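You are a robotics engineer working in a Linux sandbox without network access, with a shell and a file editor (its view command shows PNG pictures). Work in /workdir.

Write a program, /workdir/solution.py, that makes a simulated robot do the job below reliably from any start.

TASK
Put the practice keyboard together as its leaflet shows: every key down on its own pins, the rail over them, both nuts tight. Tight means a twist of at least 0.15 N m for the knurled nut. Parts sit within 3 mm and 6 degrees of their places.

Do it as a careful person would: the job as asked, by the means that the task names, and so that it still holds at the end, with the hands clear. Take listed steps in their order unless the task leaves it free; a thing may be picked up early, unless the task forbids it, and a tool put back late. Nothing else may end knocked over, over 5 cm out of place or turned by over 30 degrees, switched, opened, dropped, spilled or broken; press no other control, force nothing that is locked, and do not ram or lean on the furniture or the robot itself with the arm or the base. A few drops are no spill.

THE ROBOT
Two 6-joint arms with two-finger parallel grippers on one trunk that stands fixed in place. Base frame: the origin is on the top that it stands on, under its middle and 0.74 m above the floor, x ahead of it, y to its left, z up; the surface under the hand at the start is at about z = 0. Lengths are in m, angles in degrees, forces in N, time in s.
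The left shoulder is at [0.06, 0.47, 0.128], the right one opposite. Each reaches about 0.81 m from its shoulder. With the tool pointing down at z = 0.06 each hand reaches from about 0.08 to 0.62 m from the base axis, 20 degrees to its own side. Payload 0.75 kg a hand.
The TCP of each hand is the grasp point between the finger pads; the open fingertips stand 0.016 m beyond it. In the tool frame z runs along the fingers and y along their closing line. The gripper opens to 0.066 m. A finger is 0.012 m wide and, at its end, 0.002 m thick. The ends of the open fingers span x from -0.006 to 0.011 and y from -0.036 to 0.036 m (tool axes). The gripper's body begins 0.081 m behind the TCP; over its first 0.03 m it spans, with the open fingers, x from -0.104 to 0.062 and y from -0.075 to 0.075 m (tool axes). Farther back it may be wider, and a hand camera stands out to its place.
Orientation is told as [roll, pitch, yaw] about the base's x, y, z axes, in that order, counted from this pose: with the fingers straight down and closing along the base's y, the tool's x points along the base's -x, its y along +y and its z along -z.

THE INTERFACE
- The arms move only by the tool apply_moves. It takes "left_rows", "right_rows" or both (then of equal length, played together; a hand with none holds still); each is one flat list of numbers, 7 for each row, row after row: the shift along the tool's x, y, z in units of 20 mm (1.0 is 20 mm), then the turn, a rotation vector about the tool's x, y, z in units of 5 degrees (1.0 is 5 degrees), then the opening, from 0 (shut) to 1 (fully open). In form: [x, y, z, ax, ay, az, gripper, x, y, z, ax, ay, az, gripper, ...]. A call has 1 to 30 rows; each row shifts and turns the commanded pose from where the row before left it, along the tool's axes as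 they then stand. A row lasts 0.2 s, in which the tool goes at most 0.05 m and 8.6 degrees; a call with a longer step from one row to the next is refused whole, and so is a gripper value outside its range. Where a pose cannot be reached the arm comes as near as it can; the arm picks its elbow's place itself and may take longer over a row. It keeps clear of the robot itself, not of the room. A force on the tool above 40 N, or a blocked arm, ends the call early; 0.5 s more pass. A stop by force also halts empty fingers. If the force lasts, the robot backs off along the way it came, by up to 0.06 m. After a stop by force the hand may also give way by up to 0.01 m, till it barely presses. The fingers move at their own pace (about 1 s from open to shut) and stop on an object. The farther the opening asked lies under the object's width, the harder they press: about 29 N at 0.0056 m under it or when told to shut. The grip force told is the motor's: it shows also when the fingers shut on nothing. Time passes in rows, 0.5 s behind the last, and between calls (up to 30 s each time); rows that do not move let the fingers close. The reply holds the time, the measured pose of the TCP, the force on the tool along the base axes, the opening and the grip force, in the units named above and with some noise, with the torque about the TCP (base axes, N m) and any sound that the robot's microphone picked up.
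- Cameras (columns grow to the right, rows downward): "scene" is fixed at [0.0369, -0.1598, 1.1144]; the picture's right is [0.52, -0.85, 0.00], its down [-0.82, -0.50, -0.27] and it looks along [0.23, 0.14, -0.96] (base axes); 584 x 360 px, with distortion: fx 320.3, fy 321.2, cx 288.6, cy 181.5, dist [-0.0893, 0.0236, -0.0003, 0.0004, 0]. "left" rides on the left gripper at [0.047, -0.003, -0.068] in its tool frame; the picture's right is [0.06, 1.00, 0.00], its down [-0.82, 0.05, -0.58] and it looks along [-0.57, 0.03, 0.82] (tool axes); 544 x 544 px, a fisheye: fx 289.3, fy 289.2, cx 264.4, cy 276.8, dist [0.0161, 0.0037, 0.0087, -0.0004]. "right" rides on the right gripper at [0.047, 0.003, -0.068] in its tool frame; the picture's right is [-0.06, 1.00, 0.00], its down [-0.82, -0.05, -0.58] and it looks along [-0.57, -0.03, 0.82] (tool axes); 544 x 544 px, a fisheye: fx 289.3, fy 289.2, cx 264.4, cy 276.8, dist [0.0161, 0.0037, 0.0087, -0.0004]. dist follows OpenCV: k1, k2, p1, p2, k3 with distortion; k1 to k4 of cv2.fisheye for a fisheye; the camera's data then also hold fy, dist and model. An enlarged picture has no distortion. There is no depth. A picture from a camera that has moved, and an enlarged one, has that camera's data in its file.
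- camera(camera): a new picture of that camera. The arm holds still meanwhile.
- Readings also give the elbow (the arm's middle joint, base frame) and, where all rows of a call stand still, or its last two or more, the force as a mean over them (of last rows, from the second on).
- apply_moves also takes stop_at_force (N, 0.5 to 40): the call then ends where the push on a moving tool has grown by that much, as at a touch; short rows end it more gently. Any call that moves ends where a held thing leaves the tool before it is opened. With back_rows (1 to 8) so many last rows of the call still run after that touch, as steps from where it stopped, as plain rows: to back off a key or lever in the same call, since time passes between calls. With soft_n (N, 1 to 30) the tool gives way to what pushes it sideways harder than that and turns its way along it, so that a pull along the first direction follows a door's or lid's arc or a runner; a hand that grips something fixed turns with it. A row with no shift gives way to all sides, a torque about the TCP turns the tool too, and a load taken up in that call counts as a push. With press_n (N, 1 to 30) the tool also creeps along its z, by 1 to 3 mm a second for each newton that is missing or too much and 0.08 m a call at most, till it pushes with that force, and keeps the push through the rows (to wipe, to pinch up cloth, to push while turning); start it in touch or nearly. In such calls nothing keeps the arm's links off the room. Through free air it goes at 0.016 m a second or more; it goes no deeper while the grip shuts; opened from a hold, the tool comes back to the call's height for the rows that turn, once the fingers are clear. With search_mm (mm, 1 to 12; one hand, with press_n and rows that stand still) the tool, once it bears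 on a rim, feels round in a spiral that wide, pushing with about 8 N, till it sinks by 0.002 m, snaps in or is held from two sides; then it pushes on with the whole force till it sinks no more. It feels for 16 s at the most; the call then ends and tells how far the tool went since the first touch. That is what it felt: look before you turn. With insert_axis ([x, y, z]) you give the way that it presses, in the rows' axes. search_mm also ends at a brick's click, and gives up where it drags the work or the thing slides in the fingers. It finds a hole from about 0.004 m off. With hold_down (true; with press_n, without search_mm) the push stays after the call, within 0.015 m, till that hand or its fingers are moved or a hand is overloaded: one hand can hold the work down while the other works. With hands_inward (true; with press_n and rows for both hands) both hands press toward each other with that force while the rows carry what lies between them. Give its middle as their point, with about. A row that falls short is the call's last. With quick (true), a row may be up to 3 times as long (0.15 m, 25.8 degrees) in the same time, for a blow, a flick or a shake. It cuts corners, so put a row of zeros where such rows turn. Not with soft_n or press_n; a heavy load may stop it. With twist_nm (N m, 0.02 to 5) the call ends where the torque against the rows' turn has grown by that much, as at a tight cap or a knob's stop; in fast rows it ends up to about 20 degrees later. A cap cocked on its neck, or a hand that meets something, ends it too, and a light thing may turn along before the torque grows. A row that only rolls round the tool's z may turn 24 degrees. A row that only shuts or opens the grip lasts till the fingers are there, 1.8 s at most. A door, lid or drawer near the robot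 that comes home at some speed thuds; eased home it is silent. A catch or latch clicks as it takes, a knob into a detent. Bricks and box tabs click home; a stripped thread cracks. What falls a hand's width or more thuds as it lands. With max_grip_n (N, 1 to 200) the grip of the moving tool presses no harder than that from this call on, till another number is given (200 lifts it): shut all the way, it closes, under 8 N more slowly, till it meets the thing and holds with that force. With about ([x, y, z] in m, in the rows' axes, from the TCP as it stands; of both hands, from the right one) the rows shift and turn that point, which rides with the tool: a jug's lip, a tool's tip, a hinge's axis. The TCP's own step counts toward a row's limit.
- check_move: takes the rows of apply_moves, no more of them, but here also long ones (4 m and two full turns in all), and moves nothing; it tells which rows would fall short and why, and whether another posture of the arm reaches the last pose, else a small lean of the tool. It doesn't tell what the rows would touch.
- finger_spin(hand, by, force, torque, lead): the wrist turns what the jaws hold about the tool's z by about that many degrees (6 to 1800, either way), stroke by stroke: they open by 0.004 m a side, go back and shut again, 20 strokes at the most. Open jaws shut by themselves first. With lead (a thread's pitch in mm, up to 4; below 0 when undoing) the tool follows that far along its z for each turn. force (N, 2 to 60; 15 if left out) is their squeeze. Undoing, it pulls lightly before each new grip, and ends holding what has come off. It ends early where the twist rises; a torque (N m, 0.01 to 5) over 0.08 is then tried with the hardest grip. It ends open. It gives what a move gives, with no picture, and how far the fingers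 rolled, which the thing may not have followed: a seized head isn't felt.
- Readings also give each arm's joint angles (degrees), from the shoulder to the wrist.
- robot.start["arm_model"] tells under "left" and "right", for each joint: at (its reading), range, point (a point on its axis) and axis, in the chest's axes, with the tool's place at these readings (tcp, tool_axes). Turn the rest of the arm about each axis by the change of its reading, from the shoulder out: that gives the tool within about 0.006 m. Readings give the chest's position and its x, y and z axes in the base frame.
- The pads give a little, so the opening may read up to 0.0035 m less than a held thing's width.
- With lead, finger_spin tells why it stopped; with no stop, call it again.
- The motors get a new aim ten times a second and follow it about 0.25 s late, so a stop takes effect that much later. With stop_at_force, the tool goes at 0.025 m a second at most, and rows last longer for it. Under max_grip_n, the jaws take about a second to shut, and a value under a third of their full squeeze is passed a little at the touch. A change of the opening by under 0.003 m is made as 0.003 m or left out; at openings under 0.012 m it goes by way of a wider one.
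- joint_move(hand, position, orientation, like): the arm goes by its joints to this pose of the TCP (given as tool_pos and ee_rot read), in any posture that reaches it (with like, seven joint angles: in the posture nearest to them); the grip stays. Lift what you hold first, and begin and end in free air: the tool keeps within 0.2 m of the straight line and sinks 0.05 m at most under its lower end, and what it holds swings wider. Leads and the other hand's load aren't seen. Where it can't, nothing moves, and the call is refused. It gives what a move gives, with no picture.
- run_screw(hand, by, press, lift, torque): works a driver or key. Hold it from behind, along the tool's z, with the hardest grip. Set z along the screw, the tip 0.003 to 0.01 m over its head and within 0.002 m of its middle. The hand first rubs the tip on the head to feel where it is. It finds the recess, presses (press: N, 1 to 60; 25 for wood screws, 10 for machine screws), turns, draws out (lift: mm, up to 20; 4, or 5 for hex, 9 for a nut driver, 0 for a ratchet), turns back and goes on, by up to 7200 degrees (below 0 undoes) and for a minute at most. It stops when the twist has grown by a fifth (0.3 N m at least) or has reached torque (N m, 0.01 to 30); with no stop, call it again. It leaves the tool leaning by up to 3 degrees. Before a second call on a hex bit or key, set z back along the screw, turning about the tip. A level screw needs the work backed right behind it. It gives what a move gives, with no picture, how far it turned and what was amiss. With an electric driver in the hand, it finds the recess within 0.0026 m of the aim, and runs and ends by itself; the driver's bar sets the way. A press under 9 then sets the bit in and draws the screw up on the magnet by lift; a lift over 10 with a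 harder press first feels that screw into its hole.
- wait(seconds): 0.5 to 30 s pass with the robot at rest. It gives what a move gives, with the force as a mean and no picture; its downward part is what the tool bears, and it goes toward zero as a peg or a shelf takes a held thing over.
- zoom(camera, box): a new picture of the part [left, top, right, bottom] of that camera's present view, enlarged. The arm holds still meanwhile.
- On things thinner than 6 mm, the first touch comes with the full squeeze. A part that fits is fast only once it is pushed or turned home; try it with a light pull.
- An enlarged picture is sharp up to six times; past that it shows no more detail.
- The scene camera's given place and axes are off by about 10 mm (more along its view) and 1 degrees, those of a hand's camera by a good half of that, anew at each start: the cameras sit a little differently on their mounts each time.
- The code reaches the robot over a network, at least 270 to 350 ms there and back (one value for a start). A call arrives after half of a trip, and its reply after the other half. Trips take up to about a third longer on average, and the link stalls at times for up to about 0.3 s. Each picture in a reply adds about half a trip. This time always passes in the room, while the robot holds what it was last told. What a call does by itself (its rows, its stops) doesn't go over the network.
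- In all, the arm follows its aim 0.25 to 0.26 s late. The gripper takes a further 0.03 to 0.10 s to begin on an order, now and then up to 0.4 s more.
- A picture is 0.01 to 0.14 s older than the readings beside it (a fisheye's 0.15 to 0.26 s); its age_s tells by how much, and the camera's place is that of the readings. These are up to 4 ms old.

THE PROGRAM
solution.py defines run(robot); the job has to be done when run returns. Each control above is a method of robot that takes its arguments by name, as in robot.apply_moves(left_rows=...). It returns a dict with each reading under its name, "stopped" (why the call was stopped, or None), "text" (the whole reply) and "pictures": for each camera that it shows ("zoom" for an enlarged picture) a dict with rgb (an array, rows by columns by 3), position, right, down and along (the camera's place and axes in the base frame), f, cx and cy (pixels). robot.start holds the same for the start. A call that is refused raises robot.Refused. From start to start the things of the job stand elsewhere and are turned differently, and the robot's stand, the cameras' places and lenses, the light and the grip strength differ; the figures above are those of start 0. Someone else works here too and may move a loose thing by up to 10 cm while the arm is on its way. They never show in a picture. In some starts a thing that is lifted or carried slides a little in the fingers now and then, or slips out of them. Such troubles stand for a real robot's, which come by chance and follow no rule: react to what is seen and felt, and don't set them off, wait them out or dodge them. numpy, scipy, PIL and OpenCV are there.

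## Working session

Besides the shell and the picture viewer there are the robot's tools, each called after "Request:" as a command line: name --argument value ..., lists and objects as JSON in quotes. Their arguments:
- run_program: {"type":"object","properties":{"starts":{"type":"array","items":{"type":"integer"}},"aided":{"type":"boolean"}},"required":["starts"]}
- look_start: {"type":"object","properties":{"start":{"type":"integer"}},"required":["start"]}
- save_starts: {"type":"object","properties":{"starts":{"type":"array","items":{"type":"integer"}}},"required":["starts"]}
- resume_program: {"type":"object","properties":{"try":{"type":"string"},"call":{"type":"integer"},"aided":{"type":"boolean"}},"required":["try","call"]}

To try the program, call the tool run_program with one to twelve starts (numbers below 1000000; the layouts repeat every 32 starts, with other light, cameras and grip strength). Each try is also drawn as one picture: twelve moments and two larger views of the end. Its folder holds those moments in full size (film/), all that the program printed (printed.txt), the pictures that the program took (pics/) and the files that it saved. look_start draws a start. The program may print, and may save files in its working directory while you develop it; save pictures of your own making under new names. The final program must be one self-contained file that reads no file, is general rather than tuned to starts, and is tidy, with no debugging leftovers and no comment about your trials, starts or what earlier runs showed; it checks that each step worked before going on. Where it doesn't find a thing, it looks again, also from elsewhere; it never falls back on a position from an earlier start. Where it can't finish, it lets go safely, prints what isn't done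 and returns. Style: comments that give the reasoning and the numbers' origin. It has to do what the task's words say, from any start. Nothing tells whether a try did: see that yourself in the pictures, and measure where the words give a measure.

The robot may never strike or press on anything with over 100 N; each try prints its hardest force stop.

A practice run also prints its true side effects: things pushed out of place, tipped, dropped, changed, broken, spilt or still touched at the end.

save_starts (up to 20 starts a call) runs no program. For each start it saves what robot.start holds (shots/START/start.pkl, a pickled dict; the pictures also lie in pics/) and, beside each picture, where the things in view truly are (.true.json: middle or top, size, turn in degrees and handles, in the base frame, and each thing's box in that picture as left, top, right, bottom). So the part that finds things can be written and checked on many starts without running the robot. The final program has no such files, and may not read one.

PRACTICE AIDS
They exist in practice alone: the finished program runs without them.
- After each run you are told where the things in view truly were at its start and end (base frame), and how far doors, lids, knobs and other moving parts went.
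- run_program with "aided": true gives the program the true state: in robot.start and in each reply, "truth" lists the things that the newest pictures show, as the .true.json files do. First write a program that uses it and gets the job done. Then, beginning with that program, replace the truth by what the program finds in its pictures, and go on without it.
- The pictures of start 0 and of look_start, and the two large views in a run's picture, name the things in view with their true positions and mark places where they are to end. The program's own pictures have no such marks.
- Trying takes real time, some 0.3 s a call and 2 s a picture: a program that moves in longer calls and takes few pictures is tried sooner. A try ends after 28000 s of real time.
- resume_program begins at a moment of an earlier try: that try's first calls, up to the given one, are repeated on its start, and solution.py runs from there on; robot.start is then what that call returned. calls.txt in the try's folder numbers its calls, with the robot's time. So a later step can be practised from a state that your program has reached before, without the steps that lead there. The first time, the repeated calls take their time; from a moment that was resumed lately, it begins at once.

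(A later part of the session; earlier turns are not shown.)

```bash
cd /workdir; cat src/6_room.py src/7_plan.py
```

```text
# ---------------------------------------------------------------- where the hands may go

# The hand's outline in the tool's frame, measured in the other hand's pictures: the fingers' cross-sections as
# (z, x from, x to, thickness), then corners of the fingers' rail, the camera, the bracket behind, and the wrist.
FINGER = [(16, -6, 6, 2), (8, -6, 8, 5.5), (0, -8, 10, 9), (-10, -10, 14, 13), (-20, -13, 18, 17), (-30, -17, 21, 20),
          (-40, -22, 24, 22), (-55, -30, 30, 22)]
BODY = np.array([(x, y, z) for xs, half, zs in (((-25, 25), 76, (-75, -103)), ((62,), 22, (-66, -95)),
                                                ((-118, -60), 30, (-94, -140)), ((-40, 40), 40, (-225,)))
                 for x in xs for y in np.linspace(-half, half, 5) for z in zs])
CARD_LEAN, CARD_TOP = 0.3, 340.     # the leaflets lean back by 20 degrees; 0.3 leaves a reserve


def hand_points(opening):
    return np.r_[BODY, [(x, s * (opening / 2 + y), z) for z, *xs, thick in FINGER
                        for x in xs for y in (0, thick) for s in (-1, 1)]]


def reachable(arm, T):
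    """Within the joints' ranges, and with the elbow bent enough to leave room for lag and corrections."""
    q = arm.joints_for(T)
    return (q > [-125, -50, 30, -80, 15, -170]).all() and (q < [125, 66, 150, 80, 121, 170]).all()


def card_feet(views):
    """Points along the lower edges of the standing leaflets: the near side of any wide pale area."""
    pale = (tint(mosaic(views, 0))[..., 1] > 0.5).astype(np.uint8)
    pale[GRID[..., 0] < 380] = 0
    pale[-1] = 1
    outlines = cv2.findContours(cv2.morphologyEx(pale, cv2.MORPH_CLOSE, np.ones((3, 3))), cv2.RETR_EXTERNAL,
                                cv2.CHAIN_APPROX_SIMPLE)[0]
    wide = cv2.morphologyEx(cv2.fillPoly(pale, outlines, 1), cv2.MORPH_OPEN, np.ones((31, 31)))
    feet = GRID[wide.argmax(0), np.arange(wide.shape[1])][wide.any(0)]
    return feet[feet[:, 0] < 620][::3]


def clearance(points, feet):
    """The least distance of these points from the leaflets, the robot's mast and the feet of its arms."""
    mast = np.hypot(points[:, 0], points[:, 1]) - np.where(points[:, 2] < 90, 50, 30)
    stands = np.hypot(points[:, 0] - SHOULDER['left'][0], abs(points[:, 1]) - SHOULDER['left'][1]) - 90
    ahead = feet[:, 0] + CARD_LEAN * points[:, 2:] - points[:, :1]
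    cards = np.hypot(np.maximum(ahead, 0), points[:, 1:2] - feet[:, 1])[points[:, 2] < CARD_TOP]
    return min(mast.min(), stands.min(), cards.min(initial=np.inf))


def viewpoints(arm, target, feet, low, high, seed=0):
    """Up to 100 safe tool poses that look down on a point, with the camera between low and high of it."""
    random, poses = np.random.default_rng(seed), []
    for _ in range(3000):
        x, y, z = away = random.uniform(low, high)
        T = tool_pose(target + away, np.arctan2(-y, -x) / RAD, -np.arctan2(np.hypot(x, y), z) / RAD)
        # Tipped by 10 degrees, the camera has the point well clear of the fingers.
        T = T @ turn('z', random.uniform(-180, 180)) @ turn('y', 10) @ shift(*-MOUNT[arm.side][:3, 3])
        if np.hypot(x, y) < 1.2 * z and reachable(arm, T) and reachable(arm, T @ shift(z=15)) and T[2, 3] > 140 and T[0, 3] > 100 \
                and clearance(moved(T, hand_points(WIDE)), feet) > 50:
            poses.append(T)
            if len(poses) == 100:
                break
    return poses


def bed_viewpoints(arm, bed, feet, count):
    """Tool poses that look at the bed and, taken together, tell the most about the arm's errors."""
    poses, jacobians = viewpoints(arm, bed[:3, 3], feet, (-220, -450, 190), (120, 450, 380)), []
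    for q in map(arm.joints_for, poses):
        seen = inv(arm.true_camera(q, arm.errors)) @ bed
        J = np.array([gap(bed, arm.true_camera(q, arm.errors + e) @ seen) for e in np.diag(ERROR_SPREAD)]).T
        # A fit is good to about 0.5 mm and 0.2 degrees from 250 mm away, and worse from farther.
        noise = np.repeat([0.5, 0.2], 3) * (np.linalg.norm(seen[:3, 3]) / 250)**1.5
        jacobians.append(np.c_[J, 50 * np.eye(6)[:, [0, 1, 5]]] / noise[:, None])
    information, chosen = np.eye(18), []
    for _ in range(min(count, len(poses))):
        best = np.argmax([np.linalg.slogdet(information + J.T @ J)[1] for J in jacobians])
        J = jacobians.pop(best)
        information += J.T @ J
        chosen.append(poses.pop(best))
    return sorted(chosen, key=lambda T: arm.joints_for(T)[5])


# ---------------------------------------------------------------- planning

CARRY = 125.        # the TCP's height on the way: a held part then passes about 35 above the studs
LAY_BY = 3.         # the cost of laying a part down on the way; a grasp that leans by 20 degrees costs 1
TIP = 16.           # the fingertips stand this far beyond the TCP
GAP = 7.            # room between each open finger and the part; the hand lands within 2 or 3 mm of its aim


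class Part:
    def __init__(self, kind):
        self.kind, self.shape = kind, SHAPES[kind]
        self.pose = None        # None while it has to be looked for
        self.seat = None        # its pose in the bed's frame once it is in place

    def at_rest(self):
        """Its pose laid exactly on the table, unless it is too far from that to be lying there."""
        lie = self.shape.lie(roll_of(self.pose))
        T = self.pose @ inv(lie)
        return levelled(T) @ lie if T[2, 3] < 7 and T[2, 2] > np.cos(4 * RAD) else self.pose


class Grasp:
    """A way to hold a part. Only a fine one shows the camera enough, and leaves room, to fit the part to the bed."""

    def __init__(self, lie, tips, width, cost, yaw, pitch=0, roll=0):
        self.lie, self.y, self.width = lie, tips[1], width
        self.pose = turn('y', -lie) @ tool_pose(tips, yaw, pitch, roll) @ shift(z=-TIP)
        self.fine = lie == cost == roll == 0 and abs(pitch) <= 20
        self.lean = np.hypot(pitch, roll)
        self.cost = cost + (pitch / 20)**2 + (roll / 10)**2 + 0.3 * (yaw < 0)
        self.outline = hand_points(width + 2 * GAP)
        # Once lifted, a part turns flat against the pads.
        self.lifted = Grasp(lie, tips, width, cost, yaw, pitch) if roll else self


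@lru_cache(None)
def grasps(kind, lie):
    """All grasps for a kind of part, from places along it given as (y, height of the fingertips, width, cost)."""
    if kind == 'nut':
        return [Grasp(0, (0, 0, 4), 23.5, 0, yaw, pitch) for pitch in (0, -20, 20, -30, 30) for yaw in range(0, 360, 30)]
    width, height = {'rail': (22, 12), 'sharp': (11.5, 18)}.get(kind) or (TAIL_WIDTH[kind], 18)
    x = height / 2 * np.sin(lie * RAD)
    if lie == 180:
        places = [(y, -10, width, cost) for y, cost in ((15, 1), (60, 2), (35, 2))]
    elif lie:
        places = [(y, 3.5 - width / 2, height, cost) for y, cost in ((30, 0), (15, 1), (60, 1), (80, 4))]
    elif kind == 'rail':
        places = [(y, 3.5, width, abs(y) / 15) for y in (0, -30, 30, -60, 60, -90, 90)]
    elif kind == 'sharp':
        places = [(-20, 20, 10, 0), (-45, 18, 10, 4), (15, 8, width, 1), (45, 8, width, 2)]
    else:
        # Beside the F and the high C there is no gap for a finger, so they are held higher up.
        places = [(-18, 11 if kind in ('green', 'pink') else 8, width, 0), (-48, 8, width, 2), (20, 8, width, 1),
                  (50, 8, width, 3)]
    return sorted((Grasp(lie, (x, y, z), width, cost, yaw, pitch, roll)
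                   for y, z, width, cost in places for yaw in (90, -90)
                   for pitch in (0, -10, 10, -20, 20, -30, 30, -40, 40) for roll in (0, -12, 12, -24, 24)),
                  key=lambda grasp: grasp.cost)


def raised(T):
    """The tool's pose lifted to where it, and what it holds, passes over everything but the leaflets."""
    return shift(z=max(0, CARRY - T[2, 3])) @ T


def ranked(options):
    return sorted((option for option in options if option[0] < np.inf), key=lambda option: option[0])


class Table:
    """What stands where, and which moves that allows."""

    def __init__(self, arms, kinds):
        self.arms, self.parts = arms, [Part(kind) for kind in kinds]
        self.bed, self.feet = None, np.zeros((0, 2))

    def other(self, arm):
        return self.arms[arm is self.arms[0]]

    def loose(self):
        return [part for part in self.parts if part.pose is not None and part.seat is None]

    def scene(self, without=None):
        return [(BED, self.bed)] + [(part.shape, part.pose) for part in self.parts
                                    if part is not without and part.pose is not None]

    def room(self, points, without=None):
        """How far each point is from the nearest thing."""
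        return np.min([shape.distance(moved(inv(T), points)) for shape, T in self.scene(without)], axis=0)

    def effort(self, arm, part, pose, grasp, on_bed=False):
        """The cost of having the hand on a part at that pose: tight room and a stretched arm count. inf: can't."""
        T = pose @ grasp.pose
        stretch = np.linalg.norm(moved(raised(T), [0, 0, -HAND]) - SHOULDER[arm.side])
        if stretch > 600 or not (reachable(arm, T) and reachable(arm, raised(T))):
            return np.inf
        points = moved(T, grasp.outline)
        room = min(clearance(points, self.feet) - 10, points[:len(BODY), 2].min() - 5)
        if not on_bed:
            room = self.room(points[points[:, 2] < STUD_TOP + 10], part).min(initial=room)
        return np.inf if room < 1.5 else max(0, stretch - 570) / 15 + max(0, 7 - room)**2 / 8

    def takes(self, part):
        """(cost, arm, grasp) for all ways to pick a part up, the cheapest first."""
        on_pins = part.pose[2, 3] > PLATE and part.kind in KEYS and abs(gap(self.bed, part.pose)[[1, 5]] - (PIN_Y, 0)).max() < 3
        return ranked((grasp.cost + self.effort(arm, part, part.pose, grasp, on_pins and grasp.fine), arm, grasp)
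                      for arm in self.arms for grasp in grasps(part.kind, roll_of(part.pose)))

    def free_places(self, part):
        """(cost, pose) for places near the middle where a part could lie well clear of everything else."""
        x, y, yaw = np.random.default_rng(0).uniform((60, -330, 0), (520, 330, 360), (6000, 3)).T
        poses = np.array([flat(*place) for place in zip(x, y, yaw)])
        low, high = part.shape.bounds
        spine = np.array([((low[0] + high[0]) / 2, y, 5) for y in np.linspace(low[1], high[1], 12)])
        points = np.array([moved(T, spine) for T in poses])
        room = self.room(points, part).min(1) - (high[0] - low[0]) / 2
        return [(max(0, 22 - r) / 6, T) for T, P, r in zip(poses, points, room)
                if r > 10 and clearance(P, self.feet) > 25]

    def route(self, part, seats):
        """(cost, arm, grasp, seat, lay-by) for an upright part's next move.

        It goes to one of the seats, or else to a place on the table from where a better grasp can get it there.
        """
        def cheapest(options, pose, limit, lifted=False):
            best = np.inf, None, None, None
            for cost, arm, grasp, *seat in options:
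                if cost >= min(limit, best[0]):
                    break
                cost += self.effort(arm, part, pose, grasp.lifted if lifted else grasp)
                if cost < min(limit, best[0]):
                    best = cost, arm, grasp, seat[0] if seat else None
            return best

        takes = self.takes(part)[:60]
        puts = ranked((grasp.cost + self.effort(arm, part, self.bed @ seat, grasp, True), arm, grasp, seat)
                      for seat in seats for arm in self.arms for grasp in grasps(part.kind, 0) if grasp.fine)
        best = *cheapest(puts, part.pose, np.inf), None
        if takes and puts and best[0] > LAY_BY:
            # Where one lay-by won't do, any place that a plain grasp reaches is a start.
            plain = [(3 * LAY_BY + puts[0][0], arm, grasp) for arm in self.arms for grasp in grasps(part.kind, 0)[:2]]
            for cost, pose in self.free_places(part):
                cost += LAY_BY
                cost += min(cheapest(puts, pose, best[0] - cost - takes[0][0])[0],
                            cheapest(plain, pose, best[0] - cost - takes[0][0])[0] + abs(pose[1, 3]) / 100)
                if cost < best[0]:
                    first, arm, grasp, _ = cheapest(takes, pose, best[0] - cost, True)
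                    if arm:
                        best = first + cost, arm, grasp, None, pose
        return best

    def meeting(self, giver, part, grasp):
        """A pose in the air, and the other hand's grasp, to take over a tipped part by its neighbouring faces.

        The hands lean 45 degrees each toward their own sides, which keeps their bodies apart; the fingers
        cross, so they stay 45 mm from each other along the part.
        """
        lie = 90 if grasp.lie == 180 else 0
        between = {90: 45, 180: 135, 270: 315}[grasp.lie]
        for second in grasps(part.kind, lie):
            if grasp.lean <= 10 and second.lean == 0 and abs(second.y - grasp.y) >= 45:
                for yaw in (90, -90):
                    pose = flat(280, 0, yaw, CARRY + 15) @ turn('y', between)
                    if (pose @ grasp.pose)[1, 2] * SIGN[giver.side] < 0 and reachable(giver, pose @ grasp.pose) \
                            and reachable(self.other(giver), pose @ second.pose):
                        return pose, second
        return None

    def stroke(self, arm, stud, pose):
        """The longest clockwise run of tool poses about a stud that starts from this pose at some yaw."""
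        best, run = [], []
        for yaw in range(720, 0, -7):
            T = turn('z', yaw) @ pose
            U = shift(*stud) @ T
            free = (reachable(arm, U) and reachable(arm, shift(z=25) @ U) and abs(arm.joints_for(U)[5]) < 160
                    and clearance(moved(U, hand_points(WIDE)), self.feet) > 10)
            run = run + [T] if free else []
            best = max(best, run, key=len)
        return best
```

```bash
cd /workdir; sed -n 1,300p src/8_job.py
```

```text
# ---------------------------------------------------------------- looking

# The survey's lanes, as distances from the middle. The second set lies between the first.
LANES = (560, 330, 100), (660, 445, 215, 0)


class Lookout(Table):
    """Moves the hands about and keeps what is known of the table up to date."""

    def travel(self, arm, T, load=np.zeros((0, 3))):
        """Up, across and down to T. Where the straight way passes a leaflet or the mast, it bends round them."""
        def inward(U):
            return shift(np.clip(U[0, 3], 240, 300) - U[0, 3]) @ U

        def room(path):
            return min(clearance(moved(arm.true_tool(q, arm.errors), outline), self.feet) for q in path)

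        if arm.adrift:
            arm.lift(max(10, CARRY - arm.tool[2, 3]))
        outline = np.r_[hand_points(arm.opening), load]
        start, end = raised(arm.tool), raised(T)
        ways = []
        for stops in ([], [inward(end)], [inward(start)], [inward(start), inward(end)]):
            path = [arm.q]
            for U in [start, *stops, end]:
                if reachable(arm, U):
                    path += arm.line(path[-1], U)
            ways.append((min(room(path), 30) - 2 * len(stops), path[1:]))
        arm.go(T, 20, max(ways, key=lambda way: way[0])[1])

    def park(self, arm):
        """Ahead of its own shoulder a hand is out of the other's way."""
        T = tool_pose((280, 470 * SIGN[arm.side], 200))
        if np.linalg.norm(T[:3, 3] - arm.tool[:3, 3]) > 30:
            self.travel(arm, T)

    def survey(self, lanes):
        """Pictures of the whole table. The scene camera is too coarse for the parts, and the arms are in its way."""
        views = []
        for arm in self.arms:
            self.park(self.other(arm))
            arm.opening = WIDE
            for i, y in enumerate(lanes):
                for x, pitch in ((200, 30), (290, 10), (390, -15))[::(-1)**i]:
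                    T = tool_pose((x, SIGN[arm.side] * y, 230), 0, pitch)
                    if reachable(arm, T) and clearance(moved(T, hand_points(WIDE)), self.feet) > 20:
                        self.travel(arm, T)
                        views.append(arm.look())
        return views

    def prepare(self):
        """Finds the bed, calibrates both arms on it, and finds the parts."""
        for lanes in LANES:
            views = self.survey(lanes)
            self.feet = card_feet(views)
            found = matches(mosaic(views, 15), BED)
            if found and found[0][0] > 0.5:
                break
        else:
            raise Trouble('the key bed is not to be seen')
        self.bed, close_ups, sightings = found[0][1], [], []
        for arm in self.arms[::-1]:
            self.park(self.other(arm))
            for T in bed_viewpoints(arm, self.bed, self.feet, 9):
                self.travel(arm, T)
                close_ups.append(view := arm.look())
                # Until a few sightings have told an arm's errors, the bed may show centimetres from where it should.
                rough = sum(seen[0].arm is arm for seen in sightings) < 3 and matches(mosaic([view], 15), BED)
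                guess = rough[0][1] if rough and rough[0][0] > 0.6 else self.bed
                T, quality, information = fit([view], BED, guess, (20, 20, 20, 5, 5, 5), (), (20, 10, 5, 2.5, 1.2))
                if quality > 0.35:
                    sightings.append((view, inv(view.pose) @ T, information))
                    self.bed = calibrate(sightings, self.bed)
        # With the errors known, each picture is fitted again from a close guess.
        for _ in range(2):
            fits = [(view, *fit([view.renewed()], BED, self.bed, (4, 4, 4, 1, 1, 1), (), (4, 2, 1.2))) for view in close_ups]
            sightings = [(view, inv(view.pose) @ T, H) for view, T, quality, H in fits if quality > 0.35]
            if any(sum(seen[0].arm is arm for seen in sightings) < 4 for arm in self.arms):
                raise Trouble('too few good pictures of the bed to calibrate the arms')
            self.bed = calibrate(sightings, self.bed)
        print('cal', len(sightings), np.std([gap(self.bed, v.renewed().pose @ seen) for v, seen, H in sightings], 0), self.bed[:2, 3], yaw_of(self.bed))  # DBG
        views = [view.renewed() for view in views]
        self.feet = card_feet(views)
        self.search(views, 0.3, tipped=False)

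    def search(self, views, least, tipped=True):
        """Looks for all parts whose place isn't known. Of their edges, at least this share has to show."""
        image = mosaic(views, 14)
        for family in (NOTES, ['sharp'], ['rail'], ['nut']):
            missing = [part for part in self.parts if part.kind in family and part.pose is None]
            if not missing:
                continue
            scene, found = self.scene(), []
            erase(image, scene)
            shape = missing[0].shape if len({part.kind for part in missing}) == 1 else ANY_WHITE
            rolls = {'nut': [0], 'rail': [0, 90]}.get(family[0], [0, 90, 180, 270]) if tipped else [0]
            spread = (6, 8, 6, 3, 3, 3) if tipped else (6, 8, 1.5, 0.5, 0.5, 3)
            guesses = [guess for roll in rolls
                       for guess in matches(image, shape, shape.lie(roll), len(missing) + 4, 360 if family == ['nut'] else 4)]
            if family[0] in KEYS:   # a key's two ends look much alike in a mosaic
                guesses += [(match, end_for_end(shape, T)) for match, T in guesses]
            for match, T in guesses:
                near = best_views(views, shape, T, 2)
                T, quality, _ = fit(near, shape, T, spread, scene, (10, 5, 2.5, 1.2))
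                for kind in {part.kind for part in missing if quality > least / 2}:
                    U, quality, _ = fit(near[:2 if tipped else 1], SHAPES[kind], T, (3, 3, 1.5, 0.5, 0.5, 1.5), scene, (6, 2.5, 1.2))
                    # Another kit with look-alikes lies at the table's end, so what is nearer the bed is likelier.
                    score = quality + match - np.linalg.norm((U - self.bed)[:2, 3]) / 1000
                    if kind in NOTES:
                        score += dot_likeness(near[0], kind, U)
                    if quality > (0.7 if kind == 'nut' else least):
                        found.append((score, kind, U, quality))
            for score, kind, T, quality in sorted(found, key=lambda candidate: -candidate[0]):
                part = next((part for part in missing if part.kind == kind and part.pose is None), None)
                if part and self.room(moved(T, part.shape.bounds.mean(0))) > 3:
                    part.pose = T
                    part.pose = part.at_rest() if tipped else levelled(T)
                    print('  found', kind, '%.2f %.2f' % (score, quality), T[:3, 3], round(yaw_of(T)), roll_of(T), err(part))  # DBG

    def review(self, place, attempt):
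        """Looks at a place from three sides. Parts that aren't where they were are searched for."""
        arm = min(self.arms, key=lambda arm: np.linalg.norm(place - SHOULDER[arm.side]))
        self.park(self.other(arm))
        arm.opening = WIDE
        poses = viewpoints(arm, place * [1, 1, 0], self.feet, (-220, -180, 200), (120, 180, 300), attempt)
        views = []
        for _ in range(3 if poses else 0):
            self.travel(arm, max(poses, key=lambda T: min((np.linalg.norm((T - view.tool)[:3, 3]) for view in views),
                                                          default=-np.linalg.norm(T[:2, 3] - place[:2]))))
            views.append(arm.look())
        if not views:
            return
        for part in self.loose():
            if part.shape.distance(moved(inv(part.pose), place)) < 150:
                T, quality, _ = fit(best_views(views, part.shape, part.pose, 2), part.shape, part.pose,
                                    (3, 3, 2, 1, 1, 1.5), self.scene(part), (6, 2.5, 1.2))
                print('  review', part.kind, '%.2f' % quality, gap(part.pose, T))  # DBG
                part.pose = T if quality > 0.4 else None
        if np.linalg.norm((self.bed[:3, 3] - place)[:2]) < 200:
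            self.sight_bed(best_views(views, BED, self.bed, 1)[0])
        self.search(views, 0.45)

    def sight(self, view, part, across, along):
        """Corrects the pose of a lying part from a picture, given how far it may be off."""
        T, quality, _ = fit([view], part.shape, part.at_rest(), (across, along, 1, 0.4, 0.4, across / 2),
                            self.scene(part), np.geomspace(1.5 * across, 1.2, 4))
        print('  sight', view.n, '%.2f' % quality, gap(part.pose, T), '%.2f' % dot_likeness(view, part.kind, T) if part.kind in NOTES else '')  # DBG
        view.log['fits'].append((part.kind, T))  # DBG
        if quality < 0.4 or part.kind in NOTES and across > 5 and dot_likeness(view, part.kind, T) < 0.5:
            part.pose = None
            raise Trouble('it is not where it was')
        part.pose = T

    def sight_bed(self, view, guess=None):
        """The pose of the bed, with all that is in place on it, as this picture shows it.

        Close to the hand that is truer than any pose kept from elsewhere, as the arm's errors are in both alike.
        """
        shape = Shape(BED.parts + [piece for part in self.parts if part.seat is not None
                                   for piece in part.shape.parts_at(part.seat)], step=4)
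        others = [(part.shape, part.pose) for part in self.loose()]

        def attempt(guess, spread, reaches=(4, 2, 1.2)):
            return fit([view], shape, guess, [spread, spread, *min(spread, 2.5) * np.array([0.6, 0.12, 0.12]), spread / 4],
                       others, reaches)[:2]

        fits = [attempt(self.bed, 2.5) if guess is None else attempt(guess, 0.8)]
        # The bed is loose. Where it fits poorly, it may have slid, or have been moved.
        if fits[0][1] < 0.45:
            fits.append(attempt(self.bed, 12, (16, 8, 4, 2, 1.2)))
        if max(quality for _, quality in fits) < 0.3:
            fits += [attempt(T, 12, (16, 8, 4, 2, 1.2)) for _, T in matches(mosaic([view], 25), shape)]
        T, quality = max(fits, key=lambda found: found[1] + 0.05 * (found is fits[0]))
        print('  bed', view.n, ['%.2f' % q for _, q in fits], gap(self.bed, T))  # DBG
        view.log['fits'].append(('bed', T))  # DBG
        if quality < 0.22:
            raise Trouble('the bed is not to be made out')
        self.bed = levelled(T)
        for part in self.parts:
            if part.seat is not None:
                part.pose = self.bed @ part.seat
        return T


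# ---------------------------------------------------------------- handling

class Hold:
    """A hand and the part that it deals with. pose is the part's in the tool's frame, while the fingers have it."""

    def __init__(self, table, arm, part, grasp):
        self.table, self.arm, self.part, self.grasp = table, arm, part, grasp
        self.pose = None

    def close(self):
        """Grips the part where the hand stands, and checks the width between the pads."""
        arm, part, grasp = self.arm, self.part, self.grasp
        x, y, z = (inv(arm.tool) @ part.pose @ grasp.pose)[:3, 3]
        print('  down %.1f %.1f %.1f' % (x, y, z))  # DBG
        if max(abs(x), abs(y), abs(z)) > 4.5:
            raise Trouble('the hand did not get to it')
        arm.grip(0)
        print('  width %.1f' % arm.width, grasp.width)  # DBG
        # The pads give, so the opening reads up to 2 mm less than the width.
        if not -2.5 < arm.width - grasp.width < 1.8:
            part.pose = None
            raise Trouble(f'the fingers closed to {arm.width:.0f} mm')
        self.pose = shift(x, 0, z) @ inv(grasp.lifted.pose)

    def pick(self):
        table, arm, part, grasp = self.table, self.arm, self.part, self.grasp
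        table.park(table.other(arm))
        arm.opening = WIDE
        hover = shift(z=75) @ part.pose @ grasp.pose
        # Only its ends tell where the rail is along its length, and only from here do both of them show.
        both_ends = part.kind == 'rail' and reachable(arm, raised(hover @ shift(40)))
        table.travel(arm, raised(hover @ shift(40)) if both_ends else hover)
        table.sight(arm.look(), part, 8, 8)
        arm.opening = grasp.width + 2 * GAP
        arm.go(shift(z=24) @ part.pose @ grasp.pose, 20)
        table.sight(arm.look(), part, 3, 0.5 if both_ends else 3)
        arm.settle(shift(z=20) @ part.pose @ grasp.pose, 1.5 if part.kind == 'nut' else 3)
        arm.go(part.pose @ grasp.pose, 7)
        self.close()
        arm.lift(45)
        self.look()

    def look(self):
        """Finds the part's pose in the hand, where it may have slid along the pads or pivoted between them."""
        part, view = self.part, self.arm.look()
        if self.arm.width < 5:
            raise Trouble('it slipped out')
        spread = {'nut': (1.5, 1.5, 1.5, 1, 1, 0.1), 'rail': (1, 0.3, 0.7, 3, 0.5, 0.5)}.get(part.kind, (1, 3, 2, 3, 0.5, 0.5))
        fits = []
        for pivots in ((0,), (-10, 10), (-20, 20, -32, 32)):
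            fits += [fit([view], part.shape, view.tool @ shift(z=TIP / 2) @ turn('y', pivot) @ shift(z=-TIP / 2) @ self.pose,
                         spread, self.table.scene(part), (6, 2.5, 1.2)) for pivot in pivots]
            T, quality, _ = max(fits, key=lambda found: found[1] + 0.04 * (found is fits[0]))
            if quality > (0.85 if len(fits) == 1 else 0.5):
                break
        print('  held', view.n, '%.2f' % quality, len(fits), gap(view.tool @ self.pose, T))  # DBG
        view.log['fits'].append((part.kind, T))  # DBG
        part.pose = T if quality > 0.25 else view.tool @ self.pose
        self.pose = inv(view.tool) @ part.pose
        return view

    def carry(self, pose):
        self.table.travel(self.arm, pose @ inv(self.pose), moved(self.pose, self.part.shape.points[::10]))

    def release(self, room):
        self.part.pose, self.pose = self.arm.tool @ self.pose, None
        self.arm.grip(self.grasp.width + 2 * room)
        self.arm.lift(50)

    def lay_down(self, pose=None):
        """Lays the part down, at the best free place unless one is given."""
        table, arm, part, grasp = self.table, self.arm, self.part, self.grasp.lifted
        if pose is None:
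            lie = part.shape.lie(grasp.lie)
            places = ranked((cost + np.linalg.norm((T - table.bed)[:2, 3]) / 100 + table.effort(arm, part, T @ lie, grasp), T @ lie)
                            for cost, T in table.free_places(part))
            if not places:
                raise Trouble('there is no room to lay it down')
            pose = places[0][1]
        self.carry(shift(z=25) @ pose)
        self.look()
        arm.go(pose @ inv(self.pose), 7)
        self.release(5)
        part.pose = part.at_rest()

    def hand_over(self, pose, second):
        """Has the other hand take the part in the air with a second grasp, and go on with it."""
        table, part, giver, taker = self.table, self.part, self.arm, self.table.other(self.arm)
        self.carry(pose)
        self.look()
        taker.opening = second.width + 4 * GAP
        table.travel(taker, part.pose @ second.pose @ shift(z=-70))
        for back, spread in ((30, 6), (0, 2)):
            view = taker.look()
            T, quality, _ = fit([view], part.shape, part.pose, (spread, spread, 2, 1, 1, 1),
                                table.scene(part) + [(fingers(giver.width), giver.tool)], (8, 3, 1.2))
            print('  taker', view.n, '%.2f' % quality, gap(part.pose, T))  # DBG
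            view.log['fits'].append((part.kind, T))  # DBG
            if quality < 0.3:
                raise Trouble('the other hand does not see it')
            part.pose = T
            taker.go(T @ second.pose @ shift(z=-back), 10)
        taken = Hold(table, taker, part, second)
        try:
            taken.close()
        except Trouble:
            taker.grip(second.width + 4 * GAP)
            taker.go(taker.tool @ shift(z=-70))
            raise
        self.arm, self.grasp, self.pose = taker, second, taken.pose
        giver.grip(giver.width + 4 * GAP)
        giver.go(giver.tool @ shift(z=-70), 15)
        table.park(giver)
        self.look()
```

```bash
cd /workdir; sed -n 300,600p src/8_job.py
```

```text
        self.look()

    def fit_on(self, seat):
        """Lowers the part over its pins or studs, steering by pictures that show both it and the bed."""
        table, arm, part = self.table, self.arm, self.part
        key = part.kind in KEYS
        entry = (PIN_TOP if key else STUD_TOP) - seat[2, 3]
        # A sharp's front pin is kept out of the way, by tipping its front up, until the balance pin is in.
        aim = seat @ turn('x', 2) if part.kind == 'sharp' else seat @ turn('z', 0.25) if key else seat
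        # The F and the high C are let slide down the last stretch, as the fingers don't fit beside them.
        lowest = {'green': 9, 'pink': 9, 'rail': 0, 'nut': 4}.get(part.kind, 1)

        def above(height, x=0., y=0.):
            return bed @ shift(x, y, height) @ aim @ inv(self.pose)

        def place():
            return (inv(bed) @ arm.tool @ self.pose)[:3, 3] - aim[:3, 3]

        bed = table.bed
        # From a little in front, the part hides less of the bed.
        overview = bed @ shift(0, -25, 0) @ inv(bed) @ raised(above(0))
        self.carry((overview if reachable(arm, overview) else raised(above(0))) @ self.pose)
        bed = table.sight_bed(self.look())
        for attempt in range(4):
            if not reachable(arm, above(0)):
                raise Trouble('its place is out of reach with this grasp')
            arm.go(above(entry + 7), 15, arm.line(arm.q, raised(above(0))) * (attempt == 0))
            bed = table.sight_bed(self.look(), bed)
            arm.settle(above(entry + 6))
            print('  settled', place(), tr(arm, part))  # DBG
            if key:
                arm.go(above(max(lowest, entry - 12)), 4, free=False)
            else:
                self.rub(above, place, entry, 17 if part.kind == 'rail' else 4)
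            bed = table.sight_bed(self.look(), bed)
            off = gap(bed @ aim, part.pose)
            print('  off', off, arm.reply[arm.side + '_force'], tr(arm, part))  # DBG
            if off[2] < entry - {'rail': 15, 'nut': 4}.get(part.kind, 7) and abs(off[3]) < (8 if part.kind == 'nut' else 2.5):
                break
            print('  RETRY')  # DBG
            arm.lift(entry + 10 - place()[2], 5)
        else:
            raise Trouble('it does not go on')
        arm.go(above(lowest, *(0, 0) if key else place()[:2]), 4, free=False)
        if part.kind == 'nut':
            # A first turn makes the thread take before the fingers let go.
            stud = moved(bed, seat[:3, 3])
            turns = table.stroke(arm, stud, inv(shift(*stud)) @ above(lowest))
            now = np.argmin([abs(gap(shift(*stud) @ T, arm.tool)[5]) for T in turns] or [0])
            arm.follow([arm.q] + [arm.joints_for(shift(*stud) @ T) for T in turns[now + 1:]], free=False)
        self.release(3 if key else 6)

    def rub(self, above, place, entry, deep):
        """Presses the part lightly on the studs and moves it in widening circles until it has sunk so deep."""
        centre, level, circles = np.zeros(2), entry, 0
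        self.arm.go(above(entry - 6), 3, free=False)
        while circles < 7 and place()[2] > entry - deep:
            if place()[2] < level - 2.5:
                centre, level, circles = place()[:2], place()[2], 0
                self.arm.go(above(max(level - 7, 0), *centre), 3, free=False)
            else:
                # Holes are 0.8 mm wider than the studs all round, so that much between circles can't miss them.
                angles = 2 * np.pi * (circles + np.arange(1, 13) / 12)
                points = centre + (1.2 + 0.8 * angles / (2 * np.pi))[:, None] * np.c_[np.cos(angles), np.sin(angles)]
                height = max(min(place()[2], entry) - 4, 0)
                self.arm.follow([self.arm.joints_for(above(height, *point)) for point in points], free=False)
                circles += 1
            print('   rub', circles, place(), self.arm.reply[self.arm.side + '_force'])  # DBG


# ---------------------------------------------------------------- the job

# The leaflet's order, each step with the poses in the bed's frame that will do.
STEPS = ([(note, [shift(PIN_X[note], PIN_Y, KEY_SEAT)]) for note in NOTES]
         + [('sharp', [shift(x, PIN_Y, KEY_SEAT)]) for x in SHARP_X]
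         + [('rail', [flat(0, STUD_Y, yaw, POST_TOP) for yaw in (90, -90)])]
         + [('nut', [flat(x, STUD_Y, yaw, POST_TOP + 12) for yaw in range(0, 360, 30)]) for x in (-STUD_X, STUD_X)])
TIGHT = 0.23        # N m as read: the 0.15 asked for, 0.05 for the wrist's friction, and a reserve


class Job(Lookout):

    def __init__(self, robot):
        super().__init__([Arm(robot, side) for side in SIGN], [kind for kind, _ in STEPS])
        self.hold = None        # the move under way
        self.troubles = 0

    def install(self, kind, seats):
        """Gets a part of this kind to one of the seats, and a nut tight."""
        limit = self.troubles + 7
        for _ in range(16):
            try:
                if self.hold:
                    self.recover()
                if self.advance(kind, seats):
                    return
            except (Trouble, self.arms[0].robot.Refused) as trouble:
                print(f'{kind}: {trouble}')
                self.troubles += 1
                if self.troubles == limit:
                    break
        raise Trouble('too many tries')

    def advance(self, kind, seats):
        """Makes the next move toward a step. True if the step is done."""
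        def candidates():
            return [part for part in self.loose() if part.kind == kind]

        if not candidates():
            self.search(self.survey(LANES[(self.troubles + 1) % 2]), 0.3)
        if not candidates():
            raise Trouble('it is not to be found')
        for part in candidates():
            seat = min(seats, key=lambda seat: abs(gap(self.bed @ seat, part.pose)[5]))
            if self.sits(part, self.bed @ seat):
                if kind == 'nut':
                    self.tighten(part, seat)
                part.seat, part.pose = seat, self.bed @ seat
                return True
        routes = ranked((*self.route(part, seats), part) for part in candidates() if roll_of(part.pose) == 0)
        if not routes:
            self.set_free(candidates()[0])
            return False
        _, arm, grasp, seat, lay_by, part = routes[0]
        print(part.kind, arm.side, gs(grasp), 'goal' if lay_by is None else (lay_by[:2, 3], round(yaw_of(lay_by))), 't', arm.reply['t'])  # DBG
        self.hold = Hold(self, arm, part, grasp)
        self.hold.pick()
        if seat is None:
            self.hold.lay_down(lay_by)
        else:
            if kind == 'nut':
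                # A nut fits any way round, so the hand comes as it should stand for its first turn.
                stud = moved(self.bed, seat[:3, 3])
                for T in self.stroke(arm, stud, grasp.pose)[:1]:
                    seat = inv(self.bed) @ shift(*stud) @ T @ inv(grasp.pose)
            self.hold.fit_on(seat)
            self.check(arm, part, seat)
        self.hold = None
        return False

    def sits(self, part, pose):
        """Within the task's 3 mm; a nut that has just been started stands up to 8 higher."""
        off = gap(pose, part.pose)
        if part.kind == 'nut':
            return np.hypot(*off[:2]) < 3 and abs(off[2] - 3) < 7
        return abs(off[:3]).max() < 3 and abs(off[3:]).max() < 2.5

    def check(self, arm, part, seat):
        """Sees where a part that was let go has come to rest on the bed."""
        view = arm.look()
        part.pose = self.bed @ seat @ shift(z=5 * (part.kind == 'nut'))
        bed = self.sight_bed(view)
        guess = bed @ inv(self.bed) @ part.pose
        T, quality, _ = fit([view], part.shape, guess, (1.5, 1, 2, 2, 1, 1), self.scene(part), (4, 2, 1.2))
        view.log['fits'].append((part.kind, T))  # DBG
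        print('  SEATED', view.n, '%.2f' % quality, gap(bed @ seat, T), tr(arm, part))  # DBG
        part.pose = self.bed @ inv(bed) @ T
        if quality < 0.35 or not self.sits(part, self.bed @ seat):
            raise Trouble('it does not seem to sit right')

    def set_free(self, part):
        """Sets a tipped part upright, or makes room round one that no grasp gets to."""
        takes = self.takes(part)
        if not takes:
            near = sorted((other for other in self.loose() if other is not part),
                          key=lambda other: other.shape.distance(moved(inv(other.pose) @ part.pose, part.shape.points)).min())
            part, takes = next(((other, takes) for other in near[:2] if (takes := self.takes(other))), (part, []))
        if not takes:
            part.pose = None
            raise Trouble('no hand gets to it')
        meetings = ((arm, grasp, self.meeting(arm, part, grasp)) for _, arm, grasp in takes if grasp.lie)
        arm, grasp, meeting = next((found for found in meetings if found[2]), (*takes[0][1:], None))
        print('FREE', part.kind, arm.side, grasp.lie, grasp.y, grasp.lean, meeting is not None)  # DBG
        self.hold = Hold(self, arm, part, grasp)
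        self.hold.pick()
        if meeting:
            self.hold.hand_over(*meeting)
        self.hold.lay_down()
        self.hold = None

    def let_go(self):
        """Lays down what the hand still has, and takes the hand out of the way."""
        arm, part = self.hold.arm, self.hold.part
        arm.play([arm.command])
        if self.hold.pose is not None and arm.width > 5:
            self.park(self.other(arm))
            self.hold.lay_down()
        else:
            if self.hold.pose is not None:
                part.pose, self.hold.pose = arm.tool @ self.hold.pose, None
            arm.grip(min(WIDE, max(arm.opening, arm.width + 8)))
            arm.lift(max(10, CARRY - arm.tool[2, 3]))

    def recover(self):
        part = self.hold.part
        self.let_go()
        place = self.hold.arm.tool[:3, 3] if part.pose is None else moved(part.pose, part.shape.bounds.mean(0))
        self.hold = None
        self.review(place, self.troubles)

    def tighten(self, part, seat):
        """Screws a nut down, stroke by stroke, until it stands a twist of more than is asked for."""
        def over(T, height=0):
            return shift(*moved(self.bed, seat[:3, 3] + (0, 0, height))) @ T

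        # The fingertips stay 6 mm above the rail, where they have the nut both at its highest and at its lowest.
        leaning = [(pitch, tool_pose((0, 0, 6), 0, pitch) @ shift(z=-TIP)) for pitch in (0, -10, 10, -20, 20, -30, 30)]
        _, arm, turns = max(((len(turns) / (10 + abs(pitch)), arm, turns) for arm in self.arms for pitch, pose in leaning
                             if len(turns := self.stroke(arm, over(np.eye(4))[:3, 3], pose)) > 3),
                            key=lambda way: way[0], default=(0, None, None))
        if arm is None:
            raise Trouble('no hand can turn it')
        print('tighten', arm.side, len(turns), turns[0][2, 2], 't', arm.reply['t'])  # DBG
        self.hold = Hold(self, arm, part, None)
        self.park(self.other(arm))
        arm.opening = opening = 23.5 + 2 * GAP
        self.travel(arm, over(turns[0], 25))
        resists, misses = False, 0
        # The thread has six turns; twice that, and some more grips for the tightening, must do.
        for _ in range(4400 // (7 * len(turns)) + 8):
            self.sight_bed(arm.look())
            arm.go(over(turns[0]), 8)
            arm.settle(over(turns[0]), 1.5)
            arm.grip(0)
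            print('   grip %.1f' % arm.width, gap(over(turns[0]), arm.tool)[:3], tr(arm, part))  # DBG
            twist = 0
            try:
                if arm.width < 20:
                    misses += 1
                elif resists:
                    twist = self.twist(arm)
                    resists = twist > 0.12
                else:
                    arm.follow([arm.joints_for(over(T)) for T in turns], free=False, twist_nm=0.12)
            except Trouble:
                resists = True
            print('   stroke', arm.reply['t'], 'q6 %.0f' % arm.q[5], arm.reply['stopped'], arm.reply[arm.side + '_ft_torque'], gap(over(np.eye(4)), shift(*moved(arm.tool, [0, 0, TIP])))[:3], tr(arm, part))  # DBG
            arm.grip(opening)
            if twist > TIGHT:
                self.hold = None
                return arm.lift(50)
            if misses == 3:
                break
            height = 25 if resists else 2
            arm.lift(height)
            now = np.argmin([np.linalg.norm(gap(over(T), arm.tool)[3:]) for T in turns])
            arm.follow([arm.joints_for(over(T, height)) for T in turns[now::-3] + turns[:1]])
        raise Trouble('it does not come tight')

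    def twist(self, arm):
        """Rolls the wrist on in small steps. Returns the twist that the nut stood at two of them, in N m."""
        readings, start = [0.], arm.tool[:3, 3]
        for _ in range(12):
            arm.play([arm.command + [0, 0, 0, 0, 0, 2]])
            readings.append(-np.dot(arm.reply[arm.side + '_ft_torque'], arm.tool[:3, 2]))
            # Past 0.3 N m the pads begin to roll off the nut.
            if sorted(readings)[-2] > 0.3 or np.linalg.norm(arm.tool[:3, 3] - start) > 3:
                break
        print('   twist', np.array(readings))  # DBG
        return sorted(readings)[-2]


def run(robot):
    job, done = Job(robot), 0
    try:
        job.prepare()
        for kind, seats in STEPS:
            job.install(kind, seats)
            done += 1
        print('The keyboard is together and both nuts are tight.')
    except (Trouble, robot.Refused) as trouble:
        print(f'Stopped: {trouble}. Not done:', ', '.join(kind for kind, _ in STEPS[done:]))
    for _ in range(3):
        try:
            if job.hold:
                job.let_go()
                job.hold = None
            for arm in job.arms:
                job.park(arm)
            return
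        except (Trouble, robot.Refused) as trouble:
            print(f'While taking the hands away: {trouble}')
```

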